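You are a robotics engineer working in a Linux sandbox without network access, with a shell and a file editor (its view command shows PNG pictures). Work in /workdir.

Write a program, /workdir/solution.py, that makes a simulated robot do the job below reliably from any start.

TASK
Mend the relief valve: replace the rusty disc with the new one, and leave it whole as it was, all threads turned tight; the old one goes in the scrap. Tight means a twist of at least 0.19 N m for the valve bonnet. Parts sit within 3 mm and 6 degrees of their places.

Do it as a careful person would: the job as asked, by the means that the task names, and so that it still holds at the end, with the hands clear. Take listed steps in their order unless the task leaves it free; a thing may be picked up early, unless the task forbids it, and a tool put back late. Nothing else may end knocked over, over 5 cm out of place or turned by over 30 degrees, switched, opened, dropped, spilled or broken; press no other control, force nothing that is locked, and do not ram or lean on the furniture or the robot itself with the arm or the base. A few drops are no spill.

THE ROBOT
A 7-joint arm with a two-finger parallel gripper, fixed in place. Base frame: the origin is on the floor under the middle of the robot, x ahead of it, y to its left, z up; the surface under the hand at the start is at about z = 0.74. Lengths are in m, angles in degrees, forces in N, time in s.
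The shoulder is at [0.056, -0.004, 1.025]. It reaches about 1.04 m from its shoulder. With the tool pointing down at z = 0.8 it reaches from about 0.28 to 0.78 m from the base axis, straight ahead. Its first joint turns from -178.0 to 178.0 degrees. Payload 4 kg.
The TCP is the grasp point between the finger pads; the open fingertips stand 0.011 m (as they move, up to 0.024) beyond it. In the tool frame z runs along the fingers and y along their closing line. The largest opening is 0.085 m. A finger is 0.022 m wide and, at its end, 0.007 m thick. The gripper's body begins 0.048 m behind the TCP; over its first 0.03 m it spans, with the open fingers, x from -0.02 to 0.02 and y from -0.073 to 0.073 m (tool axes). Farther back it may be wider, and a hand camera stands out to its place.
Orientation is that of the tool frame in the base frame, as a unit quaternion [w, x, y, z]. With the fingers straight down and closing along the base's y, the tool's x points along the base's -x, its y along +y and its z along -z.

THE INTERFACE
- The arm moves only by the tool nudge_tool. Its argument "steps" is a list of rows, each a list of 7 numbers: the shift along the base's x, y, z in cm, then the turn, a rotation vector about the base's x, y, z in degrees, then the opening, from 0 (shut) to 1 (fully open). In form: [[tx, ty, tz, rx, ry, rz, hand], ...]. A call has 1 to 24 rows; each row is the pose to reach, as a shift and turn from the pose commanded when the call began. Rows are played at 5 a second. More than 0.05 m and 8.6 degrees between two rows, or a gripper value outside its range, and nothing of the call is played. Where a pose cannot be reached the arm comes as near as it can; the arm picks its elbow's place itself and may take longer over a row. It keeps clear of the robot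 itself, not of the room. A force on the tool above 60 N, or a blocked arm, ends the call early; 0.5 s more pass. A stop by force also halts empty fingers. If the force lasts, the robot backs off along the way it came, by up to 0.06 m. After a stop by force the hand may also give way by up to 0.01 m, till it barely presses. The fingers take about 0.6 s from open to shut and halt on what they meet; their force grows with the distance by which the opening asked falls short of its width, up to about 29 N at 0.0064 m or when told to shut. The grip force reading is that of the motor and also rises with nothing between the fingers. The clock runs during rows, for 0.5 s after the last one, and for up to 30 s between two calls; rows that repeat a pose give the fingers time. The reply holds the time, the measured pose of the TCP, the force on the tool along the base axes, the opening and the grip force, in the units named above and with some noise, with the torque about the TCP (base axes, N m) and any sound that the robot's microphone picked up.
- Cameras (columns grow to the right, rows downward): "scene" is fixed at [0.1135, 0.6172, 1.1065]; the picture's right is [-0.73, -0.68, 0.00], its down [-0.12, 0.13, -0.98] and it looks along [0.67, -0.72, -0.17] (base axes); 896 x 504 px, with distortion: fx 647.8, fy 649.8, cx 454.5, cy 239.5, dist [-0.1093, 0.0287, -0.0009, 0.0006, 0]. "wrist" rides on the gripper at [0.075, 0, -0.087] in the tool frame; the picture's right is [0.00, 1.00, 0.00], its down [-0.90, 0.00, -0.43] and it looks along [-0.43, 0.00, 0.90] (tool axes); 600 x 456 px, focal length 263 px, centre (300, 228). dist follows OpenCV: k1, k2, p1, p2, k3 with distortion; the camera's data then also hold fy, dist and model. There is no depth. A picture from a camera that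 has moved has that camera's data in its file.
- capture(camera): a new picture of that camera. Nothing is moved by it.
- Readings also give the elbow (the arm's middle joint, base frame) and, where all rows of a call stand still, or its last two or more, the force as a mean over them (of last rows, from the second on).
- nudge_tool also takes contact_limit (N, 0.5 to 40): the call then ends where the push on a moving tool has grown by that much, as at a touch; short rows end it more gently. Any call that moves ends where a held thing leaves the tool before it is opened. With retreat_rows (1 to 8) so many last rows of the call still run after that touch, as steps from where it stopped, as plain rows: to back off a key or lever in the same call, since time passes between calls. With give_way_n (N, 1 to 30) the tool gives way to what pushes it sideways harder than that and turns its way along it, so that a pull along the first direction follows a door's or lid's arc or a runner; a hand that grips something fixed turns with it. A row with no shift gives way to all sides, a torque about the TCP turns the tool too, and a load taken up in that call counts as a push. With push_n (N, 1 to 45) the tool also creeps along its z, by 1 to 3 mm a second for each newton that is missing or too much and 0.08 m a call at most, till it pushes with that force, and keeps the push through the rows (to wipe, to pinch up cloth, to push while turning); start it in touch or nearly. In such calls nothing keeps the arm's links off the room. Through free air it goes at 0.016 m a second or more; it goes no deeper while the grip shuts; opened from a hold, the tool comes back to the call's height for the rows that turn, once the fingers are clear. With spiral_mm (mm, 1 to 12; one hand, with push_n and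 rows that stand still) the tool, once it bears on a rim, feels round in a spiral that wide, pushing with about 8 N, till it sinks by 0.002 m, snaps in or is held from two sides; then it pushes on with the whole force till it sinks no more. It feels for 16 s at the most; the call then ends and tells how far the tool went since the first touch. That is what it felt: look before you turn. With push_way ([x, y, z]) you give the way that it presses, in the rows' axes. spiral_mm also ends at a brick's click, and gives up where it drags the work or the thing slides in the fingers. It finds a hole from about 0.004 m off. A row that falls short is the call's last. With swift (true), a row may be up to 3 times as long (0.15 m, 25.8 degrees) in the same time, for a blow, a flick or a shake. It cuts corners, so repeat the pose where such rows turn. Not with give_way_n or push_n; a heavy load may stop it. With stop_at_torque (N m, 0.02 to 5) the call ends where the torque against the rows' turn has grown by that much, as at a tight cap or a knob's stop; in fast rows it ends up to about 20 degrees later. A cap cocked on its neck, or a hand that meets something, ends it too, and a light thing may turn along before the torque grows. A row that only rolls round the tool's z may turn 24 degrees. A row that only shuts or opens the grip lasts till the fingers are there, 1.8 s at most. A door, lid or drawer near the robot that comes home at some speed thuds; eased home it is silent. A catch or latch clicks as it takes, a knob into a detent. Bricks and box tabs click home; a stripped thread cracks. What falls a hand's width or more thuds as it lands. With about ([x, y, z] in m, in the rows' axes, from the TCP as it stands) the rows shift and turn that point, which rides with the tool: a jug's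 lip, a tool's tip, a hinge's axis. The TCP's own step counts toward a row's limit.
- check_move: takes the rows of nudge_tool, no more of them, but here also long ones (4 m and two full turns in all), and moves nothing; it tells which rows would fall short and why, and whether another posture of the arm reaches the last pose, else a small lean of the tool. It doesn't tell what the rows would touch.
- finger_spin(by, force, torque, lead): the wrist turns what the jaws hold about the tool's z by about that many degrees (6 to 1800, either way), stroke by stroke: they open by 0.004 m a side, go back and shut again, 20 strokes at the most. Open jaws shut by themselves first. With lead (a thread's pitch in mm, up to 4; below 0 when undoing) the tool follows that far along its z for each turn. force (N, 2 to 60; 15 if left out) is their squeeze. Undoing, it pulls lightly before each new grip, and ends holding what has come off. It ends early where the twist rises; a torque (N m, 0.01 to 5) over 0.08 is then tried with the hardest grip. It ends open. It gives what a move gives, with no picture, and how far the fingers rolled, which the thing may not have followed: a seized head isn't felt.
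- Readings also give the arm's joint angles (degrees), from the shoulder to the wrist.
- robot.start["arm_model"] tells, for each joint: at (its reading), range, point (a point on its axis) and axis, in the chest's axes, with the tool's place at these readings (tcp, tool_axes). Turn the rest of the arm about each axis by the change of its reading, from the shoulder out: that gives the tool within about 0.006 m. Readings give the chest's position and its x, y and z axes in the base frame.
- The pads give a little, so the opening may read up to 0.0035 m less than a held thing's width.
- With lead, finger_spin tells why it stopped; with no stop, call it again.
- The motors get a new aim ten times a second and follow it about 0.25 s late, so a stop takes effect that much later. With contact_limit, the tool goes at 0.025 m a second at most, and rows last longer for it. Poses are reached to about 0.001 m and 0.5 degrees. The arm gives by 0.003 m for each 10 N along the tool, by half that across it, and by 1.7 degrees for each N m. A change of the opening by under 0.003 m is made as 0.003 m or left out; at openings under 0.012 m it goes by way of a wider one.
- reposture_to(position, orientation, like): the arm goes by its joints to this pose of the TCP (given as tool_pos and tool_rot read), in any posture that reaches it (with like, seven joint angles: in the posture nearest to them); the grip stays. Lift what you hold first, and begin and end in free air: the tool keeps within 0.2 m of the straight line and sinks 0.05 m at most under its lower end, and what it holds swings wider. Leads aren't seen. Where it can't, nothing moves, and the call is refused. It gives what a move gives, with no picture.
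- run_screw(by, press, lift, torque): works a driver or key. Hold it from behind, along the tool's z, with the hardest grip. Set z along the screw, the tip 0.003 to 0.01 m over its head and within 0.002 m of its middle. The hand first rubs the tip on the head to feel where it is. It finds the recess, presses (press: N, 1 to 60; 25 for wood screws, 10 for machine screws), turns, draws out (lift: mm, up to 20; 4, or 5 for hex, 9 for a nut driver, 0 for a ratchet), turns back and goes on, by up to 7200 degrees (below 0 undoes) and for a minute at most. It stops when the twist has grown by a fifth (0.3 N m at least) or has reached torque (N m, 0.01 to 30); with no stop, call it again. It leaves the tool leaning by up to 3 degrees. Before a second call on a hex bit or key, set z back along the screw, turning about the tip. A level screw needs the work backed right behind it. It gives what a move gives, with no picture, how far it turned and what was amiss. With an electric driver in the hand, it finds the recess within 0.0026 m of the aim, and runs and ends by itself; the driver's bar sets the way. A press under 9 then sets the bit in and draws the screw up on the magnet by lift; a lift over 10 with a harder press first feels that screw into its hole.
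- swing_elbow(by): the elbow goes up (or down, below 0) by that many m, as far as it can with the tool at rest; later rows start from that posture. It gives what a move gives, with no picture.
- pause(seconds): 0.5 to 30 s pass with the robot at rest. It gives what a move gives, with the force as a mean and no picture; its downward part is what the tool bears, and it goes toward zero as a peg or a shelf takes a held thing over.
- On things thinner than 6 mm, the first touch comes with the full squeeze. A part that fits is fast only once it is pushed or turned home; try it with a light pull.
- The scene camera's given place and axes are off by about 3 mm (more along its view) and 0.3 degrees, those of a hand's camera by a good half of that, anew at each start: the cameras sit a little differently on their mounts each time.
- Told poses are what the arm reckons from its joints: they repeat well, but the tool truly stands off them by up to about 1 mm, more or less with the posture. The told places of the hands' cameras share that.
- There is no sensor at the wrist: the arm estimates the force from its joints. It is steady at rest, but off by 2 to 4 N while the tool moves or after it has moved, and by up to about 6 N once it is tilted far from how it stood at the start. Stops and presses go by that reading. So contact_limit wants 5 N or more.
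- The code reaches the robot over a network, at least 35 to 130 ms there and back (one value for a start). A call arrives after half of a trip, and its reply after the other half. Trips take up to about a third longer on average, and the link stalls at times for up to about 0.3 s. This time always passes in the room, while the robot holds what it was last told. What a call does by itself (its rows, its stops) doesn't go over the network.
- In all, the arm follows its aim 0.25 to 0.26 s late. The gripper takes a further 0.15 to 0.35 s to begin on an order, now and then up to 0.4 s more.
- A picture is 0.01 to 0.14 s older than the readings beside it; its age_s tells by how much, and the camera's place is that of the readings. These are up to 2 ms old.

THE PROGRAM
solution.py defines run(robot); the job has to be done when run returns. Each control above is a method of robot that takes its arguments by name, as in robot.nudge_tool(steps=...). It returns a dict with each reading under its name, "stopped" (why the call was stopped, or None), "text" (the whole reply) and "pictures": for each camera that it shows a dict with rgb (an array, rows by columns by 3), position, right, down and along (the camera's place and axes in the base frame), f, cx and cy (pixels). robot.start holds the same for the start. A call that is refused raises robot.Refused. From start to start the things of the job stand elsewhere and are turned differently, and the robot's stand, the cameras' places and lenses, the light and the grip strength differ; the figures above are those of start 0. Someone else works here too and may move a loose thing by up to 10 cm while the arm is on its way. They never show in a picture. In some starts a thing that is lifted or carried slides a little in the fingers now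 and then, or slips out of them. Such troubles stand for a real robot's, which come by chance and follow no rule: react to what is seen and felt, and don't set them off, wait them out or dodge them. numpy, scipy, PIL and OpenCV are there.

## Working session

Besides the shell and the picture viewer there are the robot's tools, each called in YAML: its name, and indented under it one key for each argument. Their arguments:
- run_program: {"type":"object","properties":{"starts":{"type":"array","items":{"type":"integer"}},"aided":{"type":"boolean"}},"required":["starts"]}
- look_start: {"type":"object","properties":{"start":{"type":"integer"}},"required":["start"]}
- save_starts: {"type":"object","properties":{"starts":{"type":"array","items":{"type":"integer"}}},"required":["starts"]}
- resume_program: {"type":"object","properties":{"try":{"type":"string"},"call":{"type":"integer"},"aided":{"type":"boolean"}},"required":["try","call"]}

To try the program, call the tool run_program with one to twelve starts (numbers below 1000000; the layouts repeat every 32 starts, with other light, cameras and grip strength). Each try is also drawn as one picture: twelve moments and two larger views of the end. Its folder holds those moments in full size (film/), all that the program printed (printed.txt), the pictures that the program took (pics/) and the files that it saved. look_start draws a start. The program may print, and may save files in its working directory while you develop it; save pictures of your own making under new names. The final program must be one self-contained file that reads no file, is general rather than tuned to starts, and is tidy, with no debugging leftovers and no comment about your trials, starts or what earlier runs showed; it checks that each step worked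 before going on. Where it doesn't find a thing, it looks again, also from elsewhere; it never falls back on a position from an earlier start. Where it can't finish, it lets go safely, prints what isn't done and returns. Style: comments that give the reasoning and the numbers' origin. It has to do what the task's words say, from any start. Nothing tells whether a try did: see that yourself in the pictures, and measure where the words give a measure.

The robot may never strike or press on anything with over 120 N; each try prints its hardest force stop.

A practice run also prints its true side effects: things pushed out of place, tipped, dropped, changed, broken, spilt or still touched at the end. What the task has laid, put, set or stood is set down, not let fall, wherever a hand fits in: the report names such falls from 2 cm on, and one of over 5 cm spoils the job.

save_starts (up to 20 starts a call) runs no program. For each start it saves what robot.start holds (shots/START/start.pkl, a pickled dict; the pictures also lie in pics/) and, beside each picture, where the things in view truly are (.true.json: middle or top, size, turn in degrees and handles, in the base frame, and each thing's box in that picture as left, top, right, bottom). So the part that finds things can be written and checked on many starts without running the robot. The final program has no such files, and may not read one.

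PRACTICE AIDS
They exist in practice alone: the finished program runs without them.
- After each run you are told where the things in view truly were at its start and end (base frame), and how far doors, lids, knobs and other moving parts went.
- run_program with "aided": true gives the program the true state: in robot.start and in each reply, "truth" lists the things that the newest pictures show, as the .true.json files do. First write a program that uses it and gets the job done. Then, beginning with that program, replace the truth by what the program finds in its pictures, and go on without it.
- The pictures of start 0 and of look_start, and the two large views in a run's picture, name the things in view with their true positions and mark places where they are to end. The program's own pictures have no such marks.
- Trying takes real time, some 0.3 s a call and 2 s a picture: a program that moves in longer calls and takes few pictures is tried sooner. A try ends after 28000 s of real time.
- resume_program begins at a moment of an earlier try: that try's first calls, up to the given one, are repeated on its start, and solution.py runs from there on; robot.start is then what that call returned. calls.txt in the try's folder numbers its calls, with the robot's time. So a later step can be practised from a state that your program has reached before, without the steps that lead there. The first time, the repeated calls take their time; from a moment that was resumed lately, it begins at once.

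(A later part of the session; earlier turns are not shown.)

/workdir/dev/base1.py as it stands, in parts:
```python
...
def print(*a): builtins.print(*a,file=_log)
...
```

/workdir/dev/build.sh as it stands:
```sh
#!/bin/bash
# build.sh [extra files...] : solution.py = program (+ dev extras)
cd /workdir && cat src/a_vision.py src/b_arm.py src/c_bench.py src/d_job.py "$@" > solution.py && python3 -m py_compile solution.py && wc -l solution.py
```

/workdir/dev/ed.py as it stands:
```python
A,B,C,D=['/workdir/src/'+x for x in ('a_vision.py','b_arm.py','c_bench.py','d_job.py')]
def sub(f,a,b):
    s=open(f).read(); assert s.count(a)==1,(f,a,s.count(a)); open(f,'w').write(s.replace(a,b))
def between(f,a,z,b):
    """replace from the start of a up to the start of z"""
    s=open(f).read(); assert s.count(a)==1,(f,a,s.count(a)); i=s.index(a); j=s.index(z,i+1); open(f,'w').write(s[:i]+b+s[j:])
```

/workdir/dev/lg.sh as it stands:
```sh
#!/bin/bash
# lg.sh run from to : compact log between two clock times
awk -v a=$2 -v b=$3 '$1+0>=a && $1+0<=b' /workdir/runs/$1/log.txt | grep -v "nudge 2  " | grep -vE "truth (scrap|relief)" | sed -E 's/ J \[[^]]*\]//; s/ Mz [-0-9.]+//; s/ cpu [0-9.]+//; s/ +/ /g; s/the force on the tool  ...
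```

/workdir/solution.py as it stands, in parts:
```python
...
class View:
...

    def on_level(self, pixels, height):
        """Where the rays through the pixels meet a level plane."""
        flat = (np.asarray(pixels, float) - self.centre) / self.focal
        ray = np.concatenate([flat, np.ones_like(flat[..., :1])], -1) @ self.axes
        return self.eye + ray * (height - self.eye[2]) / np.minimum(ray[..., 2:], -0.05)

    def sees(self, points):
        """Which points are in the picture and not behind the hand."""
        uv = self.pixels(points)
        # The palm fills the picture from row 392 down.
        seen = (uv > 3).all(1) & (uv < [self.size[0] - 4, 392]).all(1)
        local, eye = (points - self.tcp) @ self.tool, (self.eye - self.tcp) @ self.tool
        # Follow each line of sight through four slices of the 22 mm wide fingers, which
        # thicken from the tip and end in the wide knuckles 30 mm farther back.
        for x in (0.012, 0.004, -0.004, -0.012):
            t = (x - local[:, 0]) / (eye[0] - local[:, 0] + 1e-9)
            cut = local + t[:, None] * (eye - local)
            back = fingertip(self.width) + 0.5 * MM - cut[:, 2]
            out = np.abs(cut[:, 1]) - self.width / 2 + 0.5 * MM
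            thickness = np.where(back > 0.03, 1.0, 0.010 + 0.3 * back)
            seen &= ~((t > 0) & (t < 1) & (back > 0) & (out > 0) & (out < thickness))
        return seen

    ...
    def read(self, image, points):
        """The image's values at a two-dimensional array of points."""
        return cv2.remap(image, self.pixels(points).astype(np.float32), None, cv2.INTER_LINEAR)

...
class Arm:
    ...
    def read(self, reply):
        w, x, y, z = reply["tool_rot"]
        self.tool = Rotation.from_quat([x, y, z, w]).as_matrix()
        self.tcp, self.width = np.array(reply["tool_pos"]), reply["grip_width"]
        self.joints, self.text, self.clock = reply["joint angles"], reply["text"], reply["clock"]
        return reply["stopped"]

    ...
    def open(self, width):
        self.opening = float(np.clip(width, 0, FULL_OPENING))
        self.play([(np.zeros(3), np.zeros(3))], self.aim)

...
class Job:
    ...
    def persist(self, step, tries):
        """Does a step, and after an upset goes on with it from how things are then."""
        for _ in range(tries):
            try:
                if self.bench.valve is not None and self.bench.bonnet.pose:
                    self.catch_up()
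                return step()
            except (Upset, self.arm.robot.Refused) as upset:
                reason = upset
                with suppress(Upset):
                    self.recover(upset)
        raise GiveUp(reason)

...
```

resume_program:
  try: "028_start109"
  call: 68
  aided: false

```text
start 109: the program ran to its end; ended at 756 s after 459 calls; force stops 0; side effects: none; picture: runs/029_start109/film.png
truly, at the start (base frame, m): new disc middle [0.592, 0.185, 0.792], turned -29.0 degrees; valve bonnet middle [0.68, 0.1, 0.858], turned -90.0 degrees; scrap top [0.69, -0.21, 0.744], turned -90.0 degrees
truly, at the end (base frame, m): valve bonnet middle [0.68, 0.1, 0.858], turned -90.0 degrees; rusty disc middle [0.691, -0.21, 0.796], turned -118.0 degrees; scrap top [0.69, -0.21, 0.744], turned -90.0 degrees; relief valve leaflet middle [0.921, 0.162, 0.873], turned -78.0 degrees; scrap tray middle [0.69, -0.21, 0.755], turned -90.0 degrees
The valve has its new disc and is tight; the rusty disc is in the scrap.
t=756 views=82 200 bonnet was held fast
```

```bash
cd /workdir; dev/lg.sh 029_start109 640 760 420 | grep -E "finge|stroke =|Mz|sits" ; for r in 028_start100 028_start102 028_start104; do grep -E "\. finge" runs/$r/log.txt | sed -E 's/ J \[[^]]*\]//' | cut -c1-420; done; grep -c . runs/029_start109/calls.txt; ls runs/029_start109 | grep -v "^v"
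```

```text
 651.5 > sits_at bonnet 0.8030
 652.5 < sits_at = True
 674.7 < stroke = -275.0000
 687.7 < stroke = -275.0000
 700.9 < stroke = -275.0000
 712.5 < stroke = -175.0000
 737.6 . finge 0 [0.6806, 0.0995, 0.8779] F [1.4, -0.3, -0.1] w 0.064 fingers rolled: 100.0 strokes: 4 stopped: the twist at the wrist rose to the torque asked for
 749.6 . finge 0 [0.6806, 0.0995, 0.878] F [2.1, 1.9, -0.5] w 0.064 fingers rolled: 0.0 strokes: 2 stopped: the twist at the wrist rose to the torque asked for
 752.8 > sits_at bonnet 0.7985
 753.9 < sits_at = True
 834.7    . finge 0  [0.6795, 0.1996, 0.8785] F [-0.5, -1.0, 0.8] Mz -0.05 w 0.0646 fingers rolled: 42.0 strokes: 2 stopped: the twist at the wrist rose to the torque asked for
 847.2    . finge 0  [0.6791, 0.1997, 0.8787] F [-0.1, 0.6, -0.8] Mz -0.06 w 0.064 fingers rolled: 1.0 strokes: 2 stopped: the twist at the wrist rose to the torque asked for
 622.5    . finge 0  [0.6801, 0.0998, 0.8787] F [0.3, -0.1, 2.3] Mz 0.01 w 0.064 fingers rolled: 71.0 strokes: 3 stopped: the twist at the wrist rose to the torque asked for
 634.9    . finge 0  [0.68, 0.0998, 0.8787] F [0.2, 0.1, 2.0] Mz -0.02 w 0.064 fingers rolled: 1.0 strokes: 2 stopped: the twist at the wrist rose to the torque asked for
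 653.6    . finge 0  [0.6794, 0.2505, 0.8788] F [-0.6, -1.1, 1.3] Mz 0.14 w 0.064 fingers rolled: 63.0 strokes: 3 stopped: the twist at the wrist rose to the torque asked for
 665.9    . finge 0  [0.6794, 0.2506, 0.8789] F [-0.5, -2.0, 2.2] Mz 0.06 w 0.064 fingers rolled: 0.0 strokes: 2 stopped: the twist at the wrist rose to the torque asked for
527
calls.txt
err.txt
film
film.png
log.txt
pics
printed.txt
solution.py
```

```bash
cd /workdir && dev/build.sh dev/harness.py; rm -rf /tmp/src_v10; cp -r src /tmp/src_v10; du -sh runs; df -h /workdir | tail -1
```

```text
2172 solution.py
20G	runs
/dev/vda        252G   22G   60G  27% /
```

run_program:
  starts: [112,113,114,115,116,117,118,119,120,121,122,123]
  aided: false

```text
start 112: the program ran to its end; ended at 843 s after 586 calls; force stops 0; side effects: none; picture: runs/030_start112/film.png
truly, at the start (base frame, m): new disc middle [0.8, -0.111, 0.792], turned 111.0 degrees; valve bonnet middle [0.68, 0.1, 0.858], turned -90.0 degrees; scrap top [0.69, -0.21, 0.744], turned -90.0 degrees
truly, at the end (base frame, m): valve bonnet middle [0.68, 0.1, 0.858], turned 114.0 degrees; rusty disc middle [0.69, -0.21, 0.796], turned -113.0 degrees; scrap top [0.69, -0.21, 0.744], turned -90.0 degrees; relief valve leaflet middle [0.889, 0.169, 0.873], turned -73.0 degrees; scrap tray middle [0.69, -0.21, 0.755], turned -90.0 degrees
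The valve has its new disc and is tight; the rusty disc is in the scrap.
t=843 views=102 135 SLIP 10;

start 113: the program ran to its end; ended at 646 s after 465 calls; force stops 0; side effects: none; picture: runs/030_start113/film.png
truly, at the start (base frame, m): new disc middle [0.786, 0.187, 0.792], turned 16.0 degrees; valve bonnet middle [0.68, 0.25, 0.858], turned -90.0 degrees; scrap top [0.69, -0.06, 0.744], turned -90.0 degrees
truly, at the end (base frame, m): valve bonnet middle [0.68, 0.25, 0.858], turned -77.0 degrees; rusty disc middle [0.692, -0.059, 0.796], turned -118.0 degrees; scrap top [0.69, -0.06, 0.744], turned -90.0 degrees; relief valve leaflet middle [0.998, 0.365, 0.873], turned -92.0 degrees; scrap tray middle [0.69, -0.06, 0.755], turned -90.0 degrees
The valve has its new disc and is tight; the rusty disc is in the scrap.
t=646 views=85

start 114: the program ran to its end; ended at 675 s after 471 calls; force stops 0; side effects: none; picture: runs/030_start114/film.png
truly, at the start (base frame, m): new disc middle [0.772, 0.041, 0.792], turned -177.0 degrees; valve bonnet middle [0.68, 0.15, 0.858], turned -90.0 degrees; scrap top [0.69, -0.16, 0.744], turned -90.0 degrees; scrap tray middle [0.69, -0.16, 0.755], turned -90.0 degrees
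truly, at the end (base frame, m): valve bonnet middle [0.68, 0.15, 0.858], turned 27.0 degrees; rusty disc middle [0.691, -0.164, 0.796], turned -119.0 degrees; scrap top [0.69, -0.16, 0.744], turned -90.0 degrees; relief valve leaflet middle [0.981, 0.1, 0.873], turned -92.0 degrees; scrap tray middle [0.69, -0.16, 0.755], turned -90.0 degrees
The valve has its new disc and is tight; the rusty disc is in the scrap.
t=675 views=85

start 115: the program ran to its end; ended at 846 s after 616 calls; force stops 0; side effects: none; picture: runs/030_start115/film.png
truly, at the start (base frame, m): new disc middle [0.816, 0.154, 0.792], turned -149.0 degrees; valve bonnet middle [0.68, 0.25, 0.858], turned -90.0 degrees; scrap top [0.69, -0.06, 0.744], turned -90.0 degrees
truly, at the end (base frame, m): valve bonnet middle [0.68, 0.25, 0.858], turned -76.0 degrees; rusty disc middle [0.691, -0.06, 0.796], turned -25.0 degrees; scrap top [0.69, -0.06, 0.744], turned -90.0 degrees; relief valve leaflet middle [1.007, 0.143, 0.873], turned -83.0 degrees; scrap tray middle [0.69, -0.06, 0.755], turned -90.0 degrees
The valve has its new disc and is tight; the rusty disc is in the scrap.
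t=846 views=115 250 SLIP 8; ; 327 SLIP 16;; 450 SLIP 5;

start 116: the program ran to its end; ended at 740 s after 533 calls; force stops 0; side effects: none; picture: runs/030_start116/film.png
truly, at the start (base frame, m): new disc middle [0.693, -0.06, 0.792], turned 37.0 degrees; valve bonnet middle [0.68, 0.05, 0.858], turned -90.0 degrees; scrap top [0.69, -0.26, 0.744], turned -90.0 degrees; scrap tray middle [0.69, -0.26, 0.755], turned -90.0 degrees
truly, at the end (base frame, m): valve bonnet middle [0.68, 0.05, 0.858], turned -71.0 degrees; rusty disc middle [0.691, -0.26, 0.796], turned -117.0 degrees; scrap top [0.69, -0.26, 0.744], turned -90.0 degrees; relief valve leaflet middle [0.982, 0.081, 0.873], turned -76.0 degrees; scrap tray middle [0.69, -0.26, 0.755], turned -90.0 degrees
The valve has its new disc and is tight; the rusty disc is in the scrap.
t=740 views=98 322 SLIP 4;

start 117: the program ran to its end; ended at 663 s after 462 calls; force stops 0; side effects: none; picture: runs/030_start117/film.png
truly, at the start (base frame, m): new disc middle [0.646, -0.098, 0.792], turned 95.0 degrees; valve bonnet middle [0.68, 0.05, 0.858], turned -90.0 degrees; scrap top [0.69, -0.26, 0.744], turned -90.0 degrees
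truly, at the end (base frame, m): valve bonnet middle [0.68, 0.05, 0.858], turned -74.0 degrees; rusty disc middle [0.69, -0.26, 0.796], turned -117.0 degrees; scrap top [0.69, -0.26, 0.744], turned -90.0 degrees; relief valve leaflet middle [0.935, -0.074, 0.873], turned -85.0 degrees; scrap tray middle [0.69, -0.26, 0.755], turned -90.0 degrees
The valve has its new disc and is tight; the rusty disc is in the scrap.
t=663 views=85

start 118: the program ran to its end; ended at 705 s after 487 calls; force stops 0; side effects: none; picture: runs/030_start118/film.png
truly, at the start (base frame, m): new disc middle [0.703, 0.153, 0.792], turned 77.0 degrees; valve bonnet middle [0.68, 0.05, 0.858], turned -90.0 degrees; scrap top [0.69, -0.26, 0.744], turned -90.0 degrees
truly, at the end (base frame, m): valve bonnet middle [0.68, 0.05, 0.858], turned -84.0 degrees; rusty disc middle [0.691, -0.261, 0.796], turned -117.0 degrees; scrap top [0.69, -0.26, 0.744], turned -90.0 degrees; relief valve leaflet middle [0.934, 0.091, 0.873], turned -94.0 degrees; scrap tray middle [0.69, -0.26, 0.755], turned -90.0 degrees
The valve has its new disc and is tight; the rusty disc is in the scrap.
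t=705 views=90 360 spindle guide is not where it was

start 119: the program ran to its end; ended at 764 s after 533 calls; force stops 0; side effects: none; picture: runs/030_start119/film.png
truly, at the start (base frame, m): new disc middle [0.593, 0.08, 0.792], turned 121.0 degrees; valve bonnet middle [0.73, 0.15, 0.858], turned -90.0 degrees; scrap top [0.74, -0.16, 0.744], turned -90.0 degrees
truly, at the end (base frame, m): valve bonnet middle [0.73, 0.15, 0.858], turned -83.0 degrees; rusty disc middle [0.741, -0.16, 0.796], turned -115.0 degrees; scrap top [0.74, -0.16, 0.744], turned -90.0 degrees; relief valve leaflet middle [1.026, 0.28, 0.873], turned -106.0 degrees; scrap tray middle [0.74, -0.16, 0.755], turned -90.0 degrees
The valve has its new disc and is tight; the rusty disc is in the scrap.
t=764 views=100 551 bonnet has slid in fingers; 586 SLIP 4;

start 120: the program ran to its end; ended at 709 s after 500 calls; force stops 0; side effects: none; picture: runs/030_start120/film.png
truly, at the start (base frame, m): new disc middle [0.723, 0.154, 0.792], turned -104.0 degrees; valve bonnet middle [0.68, 0.05, 0.858], turned -90.0 degrees; scrap top [0.69, -0.26, 0.744], turned -90.0 degrees
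truly, at the end (base frame, m): valve bonnet middle [0.68, 0.05, 0.858], turned -72.0 degrees; rusty disc middle [0.691, -0.261, 0.796], turned -116.0 degrees; scrap top [0.69, -0.26, 0.744], turned -90.0 degrees; relief valve leaflet middle [0.916, 0.183, 0.873], turned -81.0 degrees; scrap tray middle [0.69, -0.26, 0.755], turned -90.0 degrees
The valve has its new disc and is tight; the rusty disc is in the scrap.
t=709 views=93 428 lower spring plate has slid in fingers

start 121: the program ran to its end; ended at 684 s after 469 calls; force stops 0; side effects: none; picture: runs/030_start121/film.png
truly, at the start (base frame, m): new disc middle [0.629, -0.087, 0.792], turned 163.0 degrees; valve bonnet middle [0.68, 0.05, 0.858], turned -90.0 degrees; scrap top [0.69, -0.26, 0.744], turned -90.0 degrees
truly, at the end (base frame, m): valve bonnet middle [0.68, 0.05, 0.858], turned -68.0 degrees; rusty disc middle [0.691, -0.26, 0.796], turned -117.0 degrees; scrap top [0.69, -0.26, 0.744], turned -90.0 degrees; relief valve leaflet middle [0.987, -0.078, 0.873], turned -86.0 degrees; scrap tray middle [0.69, -0.26, 0.755], turned -90.0 degrees
The valve has its new disc and is tight; the rusty disc is in the scrap.
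t=684 views=85

start 122: the program ran to its end; ended at 659 s after 476 calls; force stops 0; side effects: none; picture: runs/030_start122/film.png
truly, at the start (base frame, m): new disc middle [0.569, 0.036, 0.792], turned 67.0 degrees; valve bonnet middle [0.68, 0.2, 0.858], turned -90.0 degrees; scrap top [0.69, -0.11, 0.744], turned -90.0 degrees
truly, at the end (base frame, m): valve bonnet middle [0.68, 0.2, 0.858], turned 29.0 degrees; rusty disc middle [0.69, -0.11, 0.796], turned -118.0 degrees; scrap top [0.69, -0.11, 0.744], turned -90.0 degrees; relief valve leaflet middle [0.988, 0.163, 0.873], turned -90.0 degrees; scrap tray middle [0.69, -0.11, 0.755], turned -90.0 degrees
The valve has its new disc and is tight; the rusty disc is in the scrap.
t=659 views=85

start 123: the program ran to its end; ended at 641 s after 464 calls; force stops 0; side effects: none; picture: runs/030_start123/film.png
truly, at the start (base frame, m): new disc middle [0.565, 0.103, 0.792], turned -5.0 degrees; valve bonnet middle [0.68, 0.05, 0.858], turned -90.0 degrees; scrap top [0.69, -0.26, 0.744], turned -90.0 degrees
truly, at the end (base frame, m): valve bonnet middle [0.68, 0.05, 0.858], turned -71.0 degrees; rusty disc middle [0.691, -0.26, 0.795], turned -116.0 degrees; scrap top [0.69, -0.26, 0.744], turned -90.0 degrees; relief valve leaflet middle [0.958, -0.056, 0.873], turned -73.0 degrees; scrap tray middle [0.69, -0.26, 0.755], turned -90.0 degrees
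The valve has its new disc and is tight; the rusty disc is in the scrap.
t=641 views=85
```

```bash
cd /workdir && dev/build.sh && (python3 -m pyflakes solution.py 2>&1 | head); python3 - <<'EOF'
import ast,re,collections
s=open('/workdir/solution.py').read(); t=ast.parse(s)
names=collections.Counter(re.findall(r'[A-Za-z_]\w*',s))
defs=[n.name for n in ast.walk(t) if isinstance(n,(ast.FunctionDef,ast.ClassDef))]
defs+=[x.id for n in t.body if isinstance(n,ast.Assign) for tg in n.targets for x in ast.walk(tg) if isinstance(x,ast.Name)]
defs+=[a.asname or a.name for n in t.body if isinstance(n,(ast.Import,ast.ImportFrom)) for a in n.names]
print('unused:',[d for d in defs if names[d]<2])
attrs={n.attr for n in ast.walk(t) if isinstance(n,ast.Attribute) and isinstance(n.ctx,ast.Store)}
loads={n.attr for n in ast.walk(t) if isinstance(n,ast.Attribute) and isinstance(n.ctx,ast.Load)}
print('attrs never read:',attrs-loads)
for f in ast.walk(t):
    if isinstance(f,ast.FunctionDef):
        st={n.id for n in ast.walk(f) if isinstance(n,ast.Name) and isinstance(n.ctx,ast.Store)}|{a.arg for a in f.args.args}
        ld={n.id for n in ast.walk(f) if isinstance(n,ast.Name) and isinstance(n.ctx,ast.Load)}
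        u=st-ld-{'_','self'}
        if u: print(f.name,'unused locals',u)
print('long lines',[i+1 for i,l in enumerate(s.split('\n')) if len(l)>100])
for k in re.findall(r'"(\w+)": \(',s): 
    if names[k]<2: print('colour unused',k)
EOF
grep -nE "open\(|pickle|truth|print\(|start [0-9]|trial|earlier run|TODO|debug" solution.py | grep -v "arm.open\|self.open\|def open"; grep -n "#" solution.py | sed 's/^\([0-9]*\):.*#/\1 #/' | wc -l
```

```text
2072 solution.py
python3.13: No module named pyflakes
unused: ['on_level']
attrs never read: set()
long lines []
2066:        print("The valve has its new disc and is tight; the rusty disc is in the scrap.")
2068:        print(f"Stopped: {reason}. Not done: {'; '.join(job.undone())}.")
2072:        print(f"The hand could not be taken clear: {reason}.")
131
```

View /workdir/runs/030_start115/film.png

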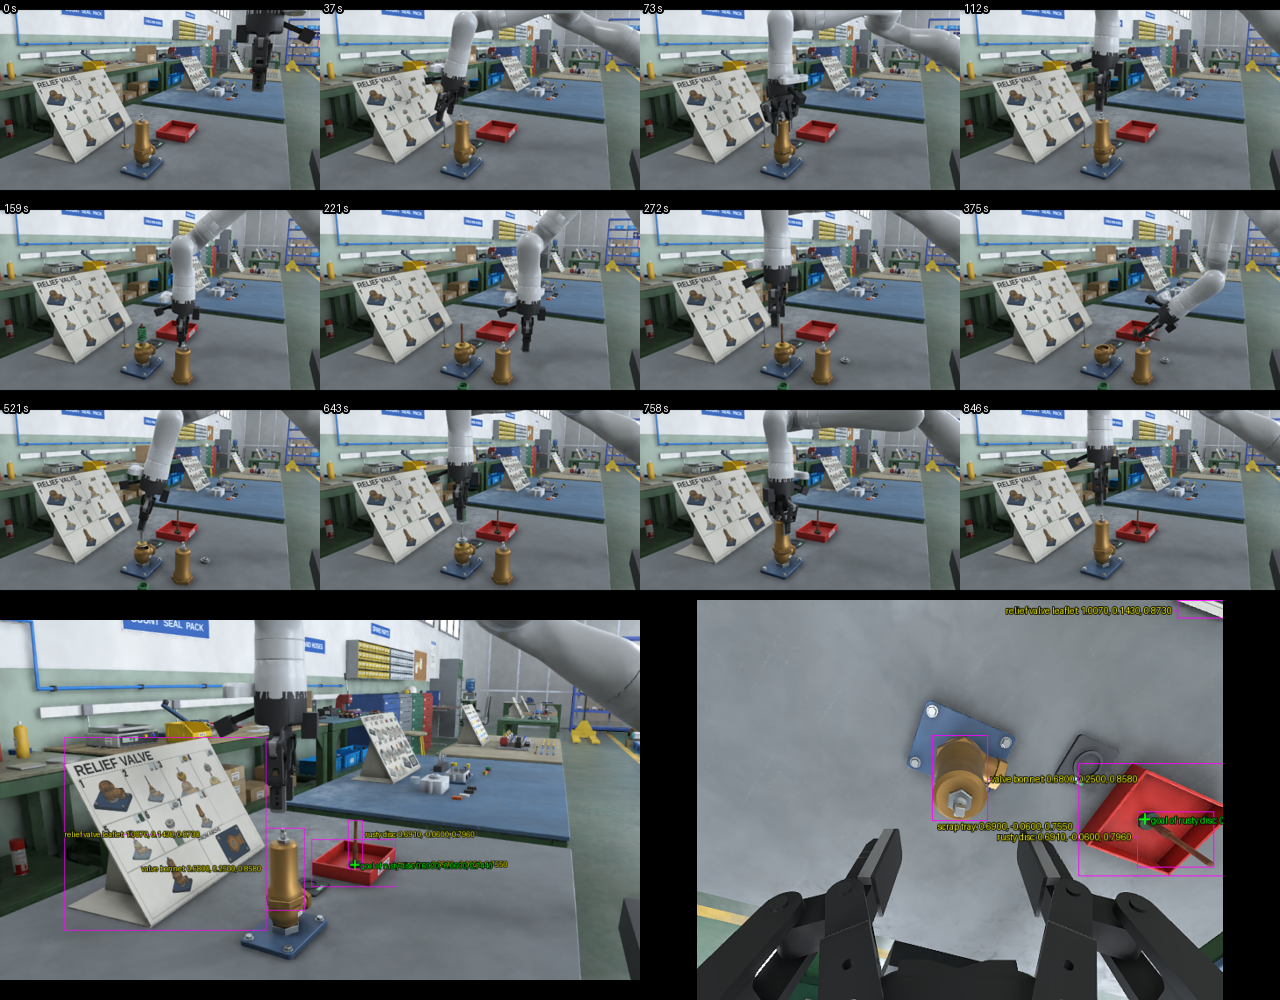

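```bash
cd /workdir && cat > /tmp/e.py <<'EOF'
exec(open('/workdir/dev/ed.py').read())
between(A, "    def on_level(self, pixels, height):", "    def sees(self, points):", "")
sub(D, '''                reason = upset
                with suppress(Upset):
''', '''                reason = upset
                print(f"Trouble after {self.arm.clock:.0f} s: {upset}.")
                with suppress(Upset):
''')
EOF
python3 /tmp/e.py && dev/build.sh && rm -rf /tmp/src_v11 && cp -r src /tmp/src_v11 && tail -92 solution.py && md5sum solution.py
```

```text
2067 solution.py
        while turned < 970 and stalls < 3:
            step = -self.stroke(grip, -min(275, 1000 - turned), stop_at_torque=TWIST)
            turned, stalls = turned + step, stalls + 1 if step < 30 else 0
        # The rest is done by feel, and has to be felt twice. Should weak fingers slip before
        # they reach the twist, a lower one that still is over the task's is asked for.
        felt = 0
        for twist in [TWIST] * 5 + [0.24] * 3:
            felt = felt + 1 if arm.spin(180, twist, PITCH) else 0
            if felt == 2:
                break
        self.release_bonnet(grip)
        # A crossed thread is hard to turn too, but leaves the bonnet high.
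        self.tight = felt == 2 and self.sits_at(bench.bonnet, BONNET_TIGHT)

    # ---- the whole ----

    def catch_up(self):
        """Empties the hand and finds all the parts that are lost."""
        if self.hold:
            self.set_aside()
        while lost := [part for part in self.bench.parts if not part.found]:
            self.search(lost[0])

    def recover(self, upset):
        """After an upset: keeps what is still held, else frees the hand and lets things settle."""
        arm = self.arm
        if self.hold and not arm.gripping:
            self.hold.part.pose, self.hold.part.found, self.hold = self.held_pose(), False, None
        if not self.hold:
            arm.open(arm.width + 0.012)
            arm.wait(2.0)
        if isinstance(upset, OutOfReach):
            self.unwind()

    def persist(self, step, tries):
        """Does a step, and after an upset goes on with it from how things are then."""
        for _ in range(tries):
            try:
                if self.bench.valve is not None and self.bench.bonnet.pose:
                    self.catch_up()
                return step()
            except (Upset, self.arm.robot.Refused) as upset:
                reason = upset
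                print(f"Trouble after {self.arm.clock:.0f} s: {upset}.")
                with suppress(Upset):
                    self.recover(upset)
        raise GiveUp(reason)

    def mend(self):
        self.persist(self.survey, 3)
        # If the bonnet runs wrong, it is undone and set on afresh.
        for _ in range(3):
            self.persist(self.unscrew, 3)
            self.persist(self.swap_discs, 40)
            self.persist(self.screw_on, 3)
            if self.tight:
                return
        raise GiveUp("the bonnet did not come tight")

    def undone(self):
        bench = self.bench
        todo = [f"fit the {part.name}" for part in bench.parts[1:] if not part.placed]
        return (["scrap the rusty disc"] * (not bench.rusty.placed) + todo
                + ["tighten the bonnet"] * (not self.tight))

    def withdraw(self):
        """Sets down whatever is held and takes the hand up, clear of everything."""
        arm = self.arm
        try:
            if self.hold and arm.gripping:
                self.set_aside()
        except (Upset, GiveUp):
            if self.hold and arm.gripping:
                arm.feel(-0.25 * UP, 0.003)
        if arm.gripping:
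            arm.open(arm.width + 0.016)
        above = arm.aim.raised(max(0.97 - arm.tcp[2], 0))
        hands = [above._replace(tilt=tilt) for tilt in (above.tilt, 10, 25, 40)]
        arm.go(next((hand for hand in hands if arm.can([hand])), above), 0.02)


def run(robot):
    job = Job(robot)
    try:
        job.mend()
        print("The valve has its new disc and is tight; the rusty disc is in the scrap.")
    except Exception as reason:  # whatever it was, the hand still has to let go safely
        print(f"Stopped: {reason}. Not done: {'; '.join(job.undone())}.")
    try:
        job.withdraw()
    except (Upset, robot.Refused) as reason:
        print(f"The hand could not be taken clear: {reason}.")
26240f7619e7d36b49e9d8c05c678fbf  solution.py
```

run_program:
  starts: [124,125,126,127,128,129,130,131,137,141,233,365]
  aided: false

```text
start 124: the program ran to its end; ended at 664 s after 464 calls; force stops 0; side effects: none; picture: runs/031_start124/film.png
truly, at the start (base frame, m): new disc middle [0.681, 0.047, 0.792], turned 28.0 degrees; valve bonnet middle [0.68, 0.15, 0.858], turned -90.0 degrees; scrap top [0.69, -0.16, 0.744], turned -90.0 degrees
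truly, at the end (base frame, m): valve bonnet middle [0.68, 0.15, 0.858], turned -83.0 degrees; rusty disc middle [0.691, -0.159, 0.796], turned -118.0 degrees; scrap top [0.69, -0.16, 0.744], turned -90.0 degrees; relief valve leaflet middle [0.933, 0.176, 0.873], turned -97.0 degrees; scrap tray middle [0.69, -0.16, 0.755], turned -90.0 degrees
The valve has its new disc and is tight; the rusty disc is in the scrap.

start 125: the program ran to its end; ended at 640 s after 470 calls; force stops 0; side effects: none; picture: runs/031_start125/film.png
truly, at the start (base frame, m): new disc middle [0.766, 0.043, 0.792], turned -11.0 degrees; valve bonnet middle [0.68, 0.1, 0.858], turned -90.0 degrees; scrap top [0.69, -0.21, 0.744], turned -90.0 degrees
truly, at the end (base frame, m): valve bonnet middle [0.68, 0.1, 0.858], turned 23.0 degrees; rusty disc middle [0.691, -0.21, 0.796], turned -117.0 degrees; scrap top [0.69, -0.21, 0.744], turned -90.0 degrees; relief valve leaflet middle [0.957, 0.074, 0.873], turned -87.0 degrees; scrap tray middle [0.69, -0.21, 0.755], turned -90.0 degrees
The valve has its new disc and is tight; the rusty disc is in the scrap.

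start 126: the program ran to its end; ended at 683 s after 465 calls; force stops 0; side effects: none; picture: runs/031_start126/film.png
truly, at the start (base frame, m): new disc middle [0.533, 0.078, 0.792], turned -125.0 degrees; valve bonnet middle [0.68, 0.15, 0.858], turned -90.0 degrees; scrap top [0.69, -0.16, 0.744], turned -90.0 degrees; scrap tray middle [0.69, -0.16, 0.755], turned -90.0 degrees
truly, at the end (base frame, m): valve bonnet middle [0.68, 0.15, 0.858], turned -75.0 degrees; rusty disc middle [0.691, -0.159, 0.796], turned -118.0 degrees; scrap top [0.69, -0.16, 0.744], turned -90.0 degrees; relief valve leaflet middle [0.888, 0.182, 0.873], turned -87.0 degrees; scrap tray middle [0.69, -0.16, 0.755], turned -90.0 degrees
The valve has its new disc and is tight; the rusty disc is in the scrap.

start 127: the program ran to its end; ended at 715 s after 495 calls; force stops 0; side effects: none; picture: runs/031_start127/film.png
truly, at the start (base frame, m): new disc middle [0.781, 0.129, 0.792], turned -109.0 degrees; valve bonnet middle [0.68, 0.15, 0.858], turned -90.0 degrees; scrap top [0.733, -0.124, 0.744], turned -171.0 degrees; scrap tray middle [0.733, -0.124, 0.755], turned -171.0 degrees
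truly, at the end (base frame, m): valve bonnet middle [0.68, 0.15, 0.858], turned 28.0 degrees; rusty disc middle [0.731, -0.124, 0.796], turned -114.0 degrees; scrap top [0.733, -0.124, 0.744], turned -171.0 degrees; scrap tray middle [0.733, -0.124, 0.755], turned -171.0 degrees; relief valve leaflet middle [0.996, 0.284, 0.873], turned -100.0 degrees
Trouble after 469 s: the spring is not where it was.
The valve has its new disc and is tight; the rusty disc is in the scrap.

start 128: the program ran to its end; ended at 652 s after 469 calls; force stops 0; side effects: none; picture: runs/031_start128/film.png
truly, at the start (base frame, m): new disc middle [0.705, 0.163, 0.792], turned 19.0 degrees; valve bonnet middle [0.73, 0.05, 0.858], turned -90.0 degrees; scrap top [0.74, -0.26, 0.744], turned -90.0 degrees
truly, at the end (base frame, m): valve bonnet middle [0.73, 0.05, 0.858], turned -76.0 degrees; rusty disc middle [0.74, -0.259, 0.796], turned -115.0 degrees; scrap top [0.74, -0.26, 0.744], turned -90.0 degrees; relief valve leaflet middle [1.058, 0.061, 0.873], turned -87.0 degrees; scrap tray middle [0.74, -0.26, 0.755], turned -90.0 degrees
The valve has its new disc and is tight; the rusty disc is in the scrap.

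start 129: the program ran to its end; ended at 728 s after 501 calls; force stops 0; side effects: none; picture: runs/031_start129/film.png
truly, at the start (base frame, m): new disc middle [0.6, 0.112, 0.792], turned -165.0 degrees; valve bonnet middle [0.72, 0.05, 0.858], turned 90.0 degrees; scrap top [0.71, 0.36, 0.744], turned 90.0 degrees
truly, at the end (base frame, m): valve bonnet middle [0.72, 0.05, 0.858], turned 105.0 degrees; rusty disc middle [0.699, 0.38, 0.796], turned 118.0 degrees; scrap top [0.71, 0.36, 0.744], turned 90.0 degrees; relief valve leaflet middle [0.392, -0.044, 0.873], turned 91.0 degrees; scrap tray middle [0.71, 0.36, 0.755], turned 90.0 degrees
Trouble after 482 s: the spring has slid in the fingers.
The valve has its new disc and is tight; the rusty disc is in the scrap.

start 130: the program ran to its end; ended at 706 s after 478 calls; force stops 0; side effects: none; picture: runs/031_start130/film.png
truly, at the start (base frame, m): new disc middle [0.542, 0.095, 0.792], turned 53.0 degrees; valve bonnet middle [0.72, -0.15, 0.858], turned 90.0 degrees; scrap top [0.71, 0.16, 0.744], turned 90.0 degrees; relief valve leaflet middle [0.433, -0.229, 0.873], turned 83.0 degrees
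truly, at the end (base frame, m): valve bonnet middle [0.72, -0.15, 0.858], turned 123.0 degrees; rusty disc middle [0.711, 0.159, 0.796], turned 116.0 degrees; scrap top [0.71, 0.16, 0.744], turned 90.0 degrees; relief valve leaflet middle [0.433, -0.229, 0.873], turned 83.0 degrees; scrap tray middle [0.71, 0.16, 0.755], turned 90.0 degrees
The valve has its new disc and is tight; the rusty disc is in the scrap.

start 131: the program ran to its end; ended at 646 s after 465 calls; force stops 0; side effects: none; picture: runs/031_start131/film.png
truly, at the start (base frame, m): new disc middle [0.555, -0.034, 0.792], turned -3.0 degrees; valve bonnet middle [0.68, 0.05, 0.858], turned -90.0 degrees; scrap top [0.69, -0.26, 0.744], turned -90.0 degrees
truly, at the end (base frame, m): valve bonnet middle [0.68, 0.05, 0.858], turned -73.0 degrees; rusty disc middle [0.687, -0.26, 0.796], turned -117.0 degrees; scrap top [0.69, -0.26, 0.744], turned -90.0 degrees; relief valve leaflet middle [0.945, 0.06, 0.873], turned -105.0 degrees; scrap tray middle [0.69, -0.26, 0.755], turned -90.0 degrees
The valve has its new disc and is tight; the rusty disc is in the scrap.

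start 137: the program ran to its end; ended at 734 s after 533 calls; force stops 1, the hardest at 60 N; side effects: none; picture: runs/031_start137/film.png
truly, at the start (base frame, m): new disc middle [0.817, 0.036, 0.792], turned 40.0 degrees; valve bonnet middle [0.73, 0.1, 0.858], turned -90.0 degrees; scrap top [0.74, -0.21, 0.744], turned -90.0 degrees
truly, at the end (base frame, m): valve bonnet middle [0.73, 0.1, 0.858], turned -72.0 degrees; rusty disc middle [0.741, -0.214, 0.796], turned -115.0 degrees; scrap top [0.74, -0.21, 0.744], turned -90.0 degrees; relief valve leaflet middle [1.04, 0.21, 0.873], turned -91.0 degrees; scrap tray middle [0.74, -0.21, 0.755], turned -90.0 degrees
Trouble after 414 s: stopped in row 4: the force on the tool passed its limit at 60 N (the readings are from after the stop); the commanded pose is now the measured one.
Trouble after 416 s: the lower spring plate has left the hand.
Trouble after 492 s: the spring is not where it was.
The valve has its new disc and is tight; the rusty disc is in the scrap.

start 141: the program ran to its end; ended at 2742 s after 2108 calls; force stops 0; side effects: none; picture: runs/031_start141/film.png
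truly, at the start (base frame, m): new disc middle [0.592, 0.185, 0.792], turned -29.0 degrees; valve bonnet middle [0.68, 0.1, 0.858], turned -90.0 degrees; scrap top [0.69, -0.21, 0.744], turned -90.0 degrees
truly, at the end (base frame, m): valve bonnet middle [0.68, 0.1, 0.858], turned 19.0 degrees; rusty disc middle [0.69, -0.21, 0.796], turned -117.0 degrees; scrap top [0.69, -0.21, 0.744], turned -90.0 degrees; relief valve leaflet middle [0.921, 0.162, 0.873], turned -78.0 degrees; scrap tray middle [0.69, -0.21, 0.755], turned -90.0 degrees
Trouble after 264 s: stopped in row 15: the held thing left the tool; the commanded pose is now the measured one.
Trouble after 463 s: the spring is not where it was.
Trouble after 544 s: stopped in row 6: the held thing left the tool; the commanded pose is now the measured one.
Trouble after 662 s: the upper spring plate is not where it was.
Trouble after 791 s: the upper spring plate is not where it was.
Trouble after 909 s: the upper spring plate is not where it was.
Trouble after 1038 s: the upper spring plate is not where it was.
Trouble after 1172 s: the upper spring plate is not where it was.
Trouble after 1307 s: the upper spring plate is not where it was.
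Trouble after 1432 s: the upper spring plate is not where it was.
Trouble after 1560 s: the upper spring plate is not where it was.
Trouble after 1686 s: the upper spring plate is not where it was.
Trouble after 1827 s: the upper spring plate is not where it was.
Trouble after 1961 s: the upper spring plate is not where it was.
Trouble after 2101 s: the upper spring plate is not where it was.
Trouble after 2224 s: the upper spring plate is not where it was.
Trouble after 2344 s: the upper spring plate is not where it was.
Trouble after 2475 s: the upper spring plate is not where it was.
Trouble after 2544 s: stopped in row 5: the held thing left the tool; the commanded pose is now the measured one.
The valve has its new disc and is tight; the rusty disc is in the scrap.

start 233: the program ran to its end; ended at 753 s after 541 calls; force stops 0; side effects: none; picture: runs/031_start233/film.png
truly, at the start (base frame, m): new disc middle [0.817, 0.036, 0.792], turned 40.0 degrees; valve bonnet middle [0.73, 0.1, 0.858], turned -90.0 degrees; scrap top [0.74, -0.21, 0.744], turned -90.0 degrees
truly, at the end (base frame, m): valve bonnet middle [0.73, 0.1, 0.858], turned -73.0 degrees; rusty disc middle [0.741, -0.21, 0.796], turned -115.0 degrees; scrap top [0.74, -0.21, 0.744], turned -90.0 degrees; relief valve leaflet middle [1.04, 0.21, 0.873], turned -91.0 degrees; scrap tray middle [0.74, -0.21, 0.755], turned -90.0 degrees
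Trouble after 373 s: stopped in row 3: the held thing left the tool; the commanded pose is now the measured one.
Trouble after 469 s: stopped in row 6: the held thing left the tool; the commanded pose is now the measured one.
The valve has its new disc and is tight; the rusty disc is in the scrap.

start 365: the program ran to its end; ended at 690 s after 490 calls; force stops 0; side effects: none; picture: runs/031_start365/film.png
truly, at the start (base frame, m): new disc middle [0.592, 0.185, 0.792], turned -29.0 degrees; valve bonnet middle [0.68, 0.1, 0.858], turned -90.0 degrees; scrap top [0.69, -0.21, 0.744], turned -90.0 degrees; scrap tray middle [0.69, -0.21, 0.755], turned -90.0 degrees
truly, at the end (base frame, m): valve bonnet middle [0.68, 0.1, 0.858], turned -72.0 degrees; rusty disc middle [0.691, -0.21, 0.796], turned -117.0 degrees; scrap top [0.69, -0.21, 0.744], turned -90.0 degrees; relief valve leaflet middle [0.921, 0.162, 0.873], turned -78.0 degrees; scrap tray middle [0.69, -0.21, 0.755], turned -90.0 degrees
Trouble after 445 s: the spring is not where it was.
The valve has its new disc and is tight; the rusty disc is in the scrap.
```

View /workdir/runs/031_start141/film.png

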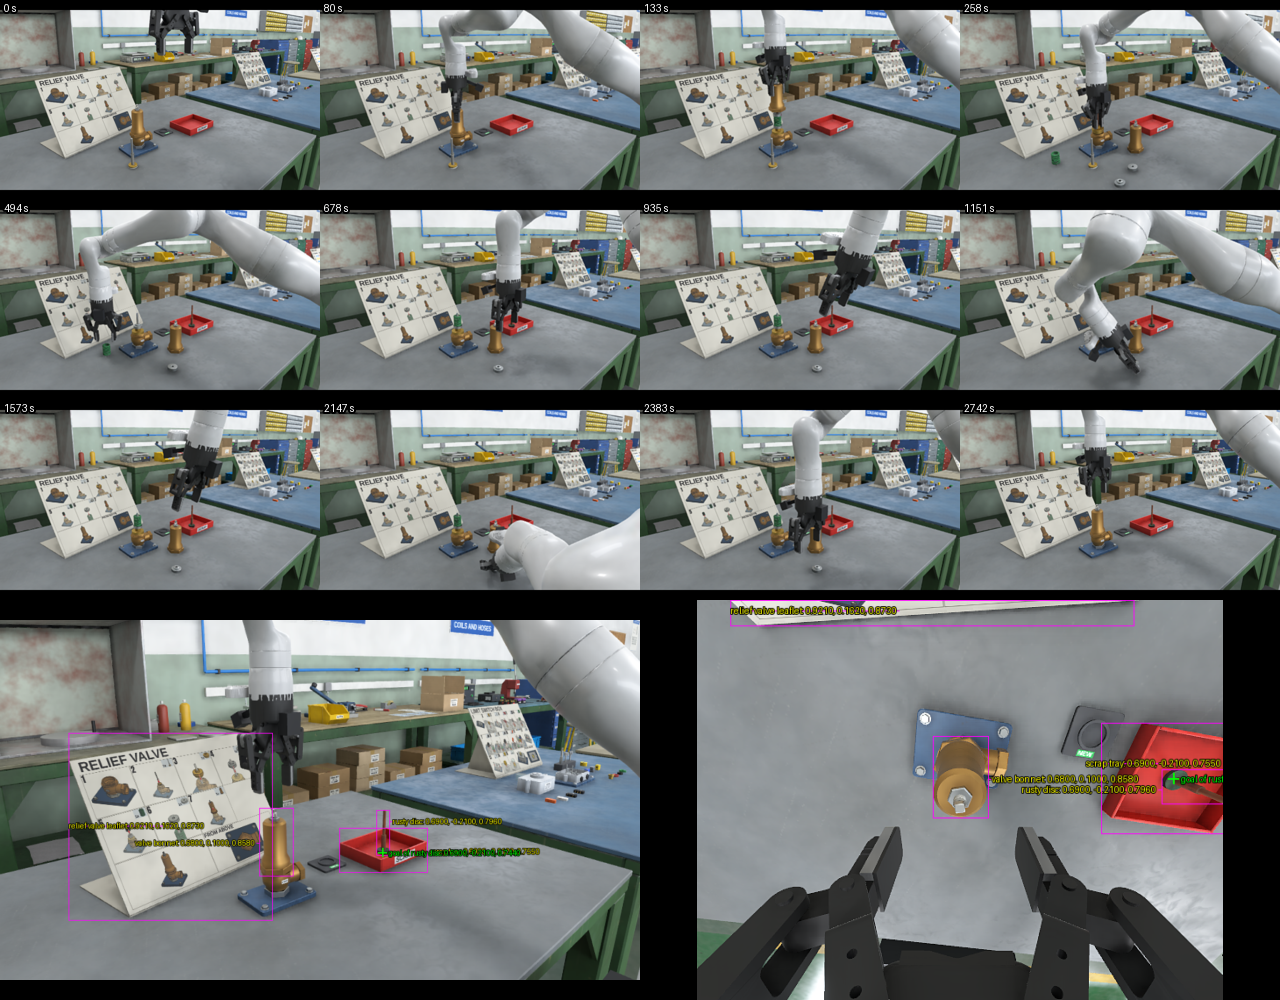

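```bash
cd /workdir; ls runs/031_start141 | head; ls runs/031_start141/pics | head -6; ls runs/031_start141/pics | wc -l; awk '$2>=535 && $2<=800 && /capture/' runs/031_start141/calls.txt | tr '\n' ';'; cat dev/off.py; cat runs/031_start141/pics/$(ls runs/031_start141/pics | grep json | sed -n 100p)
```

```text
calls.txt
film
film.png
pics
printed.txt
solution.py
000_scene.json
000_scene.png
000_wrist.json
000_wrist.png
005_wrist.json
005_wrist.png
796
419 535.1 s capture;423 539.3 s capture;433 552.1 s capture;436 554.8 s capture;440 560.0 s capture;445 565.3 s capture;453 577.7 s capture;457 581.6 s capture;461 585.8 s capture;465 589.3 s capture;471 597.6 s capture;480 611.3 s capture;483 614.0 s capture;487 619.5 s capture;492 623.5 s capture;501 635.6 s capture;505 639.7 s capture;509 643.1 s capture;513 646.7 s capture;519 653.6 s capture;525 661.5 s capture;532 672.3 s capture;535 675.0 s capture;539 679.9 s capture;544 685.4 s capture;553 699.7 s capture;557 703.7 s capture;561 707.9 s capture;565 711.3 s capture;571 719.1 s capture;580 734.2 s capture;583 737.9 s capture;587 742.7 s capture;592 748.4 s capture;601 762.3 s capture;605 766.4 s capture;609 770.0 s capture;613 773.5 s capture;616 775.8 s capture;622 782.4 s capture;628 791.0 s capture;# offline helpers: views of run 008 through the real program's classes
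import sys,pickle,functools,glob,re,time,json
sys.path.insert(0,'/workdir/dev')
import vis0
exec(''.join(open('/workdir/src/'+f).read() for f in ('a_vision.py','b_arm.py','c_bench.py','d_job.py')))
np.set_printoptions(precision=2,suppress=True,linewidth=220)
STARTS=vis0.STARTS; caps=vis0.caps
def raw(f):
    run,name=f.rsplit('/',1); n=int(run.split('start')[1])
    d=pickle.load(open(f,'rb')); w,p=vis0.states(run)[int(name[4:7])-1]; pic=d['pictures']['wrist']
    dp,dR=vis0.err_of(n); A=Rotation.from_matrix([pic['right'],pic['down'],pic['along']]).as_matrix()
    tool=dR.T@A.T@vis0.NOM[1]; tcp=pic['position']-dp-tool@vis0.NOM[0]
    return pic,tcp,tool,w,d.get('truth'),n
@functools.lru_cache(None)
def setup(n):
    R=[raw(f) for f in caps(n,'')[:4]]; white=table_colour([r[0]['rgb'] for r in R])
    vs=[View(*r[:4],white,NOMINAL_MOUNT) for r in R]
    return white,calibrate(vs)
def load(f):
    r=raw(f); v=View(*r[:4],*setup(r[5])); v.rgb=r[0]['rgb']; v.truth=r[4]; v.name=f.split('/')[-1][4:-10]; v.n=r[5]; return v
def draw(v,items,S=3,half=70,label='',others=()):
    uvs=[v.pixels(P) for sh,po in items for _,P,_ in Match(sh,[v],others).outlines(po)]
    allu=np.vstack(uvs) if uvs else np.zeros((0,2))
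    c=np.round((allu.min(0)+allu.max(0))/2).astype(int) if len(allu) else np.array([300,228]); o=c-half
    im=cv2.warpAffine(v.rgb,np.array([[S,0,-o[0]*S],[0,S,-o[1]*S]],float),(int(2*half*S),int(2*half*S)),flags=cv2.INTER_CUBIC)
    for u in allu: cv2.circle(im,tuple(np.round((u-o)*S).astype(int).tolist()),1,(255,0,0),-1)
    cv2.putText(im,label,(3,14),0,0.45,(0,255,255),1); return im
def sheet(ims,cols,out='/tmp/a.png'):
    ims=ims+[np.zeros_like(ims[0])]*(-len(ims)%cols)
    cv2.imwrite(out,np.vstack([np.hstack(ims[i:i+cols]) for i in range(0,len(ims),cols)])[...,::-1])
SH=dict(upper=UPPER_PLATE,lower=LOWER_PLATE,guide=GUIDE,spring=SPRING,new=NEW_DISC,old=RUSTY_DISC,bonnet=BONNET)
TN=dict(upper='spring plate',lower='spring plate',guide='spindle guide',spring='valve spring',new='new disc',old='rusty disc',bonnet='valve bonnet')
SEAT=dict(upper=0.870,spring=0.837,lower=0.828,guide=0.800,old=0.784,new=0.784,bonnet=0.802)
def trueV(n):
    for f in caps(n,'')[:5]:
        for k in raw(f)[4]:
            if k['name']=='valve bonnet': return np.array(k['centre'][:2])
def vload(run,k):
    d=pickle.load(open('/workdir/runs/%s/v%03d.pkl'%(run,k),'rb'))
    if d['mount'] is None: d2=pickle.load(open('/workdir/runs/%s/v%03d.pkl'%(run,7),'rb')); d['white'],d['mount']=d2['white'],d2['mount']
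    v=View(*d['shot'],d['white'],Mount(*d['mount'])); v.rgb=d['shot'][0]['rgb']; v.truth=d['truth']; v.d=d; v.no=k; return v
@functools.lru_cache(None)
def survey_of(run):
    vs=[vload(run,k) for k in range(1,5)]; b=Bench(); d=vload(run,12).d; b.valve,b.tray=d['valve'],d['tray']; b.map_table(vs); return b
def bench_at(run,k):
    import copy
    b=copy.deepcopy(survey_of(run)); d=vload(run,k).d
    if d['tray'] is not None: b.tray=d['tray']
    for p in b.parts:
        q=d['parts'][p.name]; p.pose=q[0] and Pose(*q[0]); p.found=q[1]
    return b
def fs(s): return 'none' if s.pose is None else '%s l%.0f az%.0f e%.2f c%.2f n%d m%.1f'%(np.round(s.pose.base*1e3),lean_of(s.pose.axis),azimuth_of(s.pose.axis),s.edges,s.colour,s.count,s.merit)
def crop(v,c,half=60,S=3,label=None,items=()):
    u=v.pixels(np.array(c)[None])[0]; o=np.round(u).astype(int)-half
    im=cv2.warpAffine(v.rgb,np.array([[S,0,-o[0]*S],[0,S,-o[1]*S]],float),(int(2*half*S),int(2*half*S)),flags=cv2.INTER_CUBIC)
    for m,po in items:
        for _,P,_ in Match(m.shape,[v],m.others).outlines(po):
            for q in v.pixels(P): cv2.circle(im,tuple(np.round((q-o)*S).astype(int).tolist()),1,(255,0,0),-1)
    cv2.putText(im,label or str(v.no),(3,14),0,0.45,(0,255,255),1); return im

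Shape.__deepcopy__=lambda s,memo: s
{"position": [0.4509, 0.1057, 0.9146], "right": [-0.4967, -0.8679, 0.0004], "down": [-0.7845, 0.4488, -0.428], "along": [0.3712, -0.213, -0.9038], "f": 262.7, "cx": 300.0, "cy": 228.0, "age_s": 0.12}
```

```bash
cd /workdir && cat > /tmp/sh.py <<'EOF'
import sys,cv2,numpy as np,json
run=sys.argv[1]; t0,t1=float(sys.argv[2]),float(sys.argv[3])
ims=[]
for l in open(f'/workdir/runs/{run}/calls.txt'):
    a=l.split()
    if a[3]=='capture' and t0<=float(a[1])<=t1:
        im=cv2.imread(f'/workdir/runs/{run}/pics/{int(a[0]):03d}_wrist.png')
        im=im[90:370,160:440].copy()
        cv2.putText(im,f'{a[0]} {a[1]}',(3,14),0,0.5,(0,255,255),1); ims.append(im)
ims+= [np.zeros_like(ims[0])]*(-len(ims)%6)
cv2.imwrite('/tmp/a.png',np.vstack([np.hstack(ims[i:i+6]) for i in range(0,len(ims),6)]))
EOF
python3 /tmp/sh.py 031_start141 555 792
```

```text
[ WARN:0@0.011] global loadsave.cpp:275 findDecoder imread_('/workdir/runs/031_start141/pics/440_wrist.png'): can't open/read file: check file path/integrity
Traceback (most recent call last):
  File "/tmp/sh.py", line 8, in <module>
    im=im[90:370,160:440].copy()
       ~~^^^^^^^^^^^^^^^^
TypeError: 'NoneType' object is not subscriptable
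```

View /tmp/a.png

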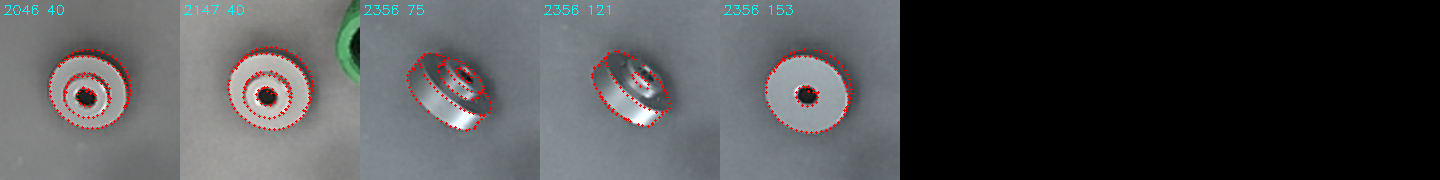

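```bash
cd /workdir && ls runs/031_start141/pics | grep png | sort -n | sed -n '1,8p' | tr '\n' ' '; grep capture runs/031_start141/calls.txt | head -6; grep -c capture runs/031_start141/calls.txt; ls runs/031_start141/pics | grep -c wrist.png
```

```text
000_scene.png 000_wrist.png 005_wrist.png 008_wrist.png 012_wrist.png 015_wrist.png 023_wrist.png 027_wrist.png 4 10.2 s capture
7 12.8 s capture
10 17.3 s capture
13 19.9 s capture
19 27.5 s capture
23 30.7 s capture
396
397
```

```bash
cd /workdir && cat > /tmp/sh.py <<'EOF'
import sys,cv2,numpy as np,json,glob,os
run=sys.argv[1]; t0,t1=float(sys.argv[2]),float(sys.argv[3]); cols=int(sys.argv[4]) if len(sys.argv)>4 else 6
fs=sorted(glob.glob(f'/workdir/runs/{run}/pics/*_wrist.png'),key=lambda f:int(os.path.basename(f).split('_')[0]))[1:]
caps=[l.split() for l in open(f'/workdir/runs/{run}/calls.txt') if 'capture' in l]
ims=[]
for f,a in zip(fs,caps):
    if t0<=float(a[1])<=t1:
        im=cv2.imread(f)[110:370,170:430].copy()
        cv2.putText(im,f'{a[0]} {a[1]}',(3,14),0,0.5,(0,255,255),1); ims.append(im)
ims+= [np.zeros_like(ims[0])]*(-len(ims)%cols)
cv2.imwrite('/tmp/b.png',np.vstack([np.hstack(ims[i:i+cols]) for i in range(0,len(ims),cols)]))
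EOF
python3 /tmp/sh.py 031_start141 615 792
```

```text
(no output)
```

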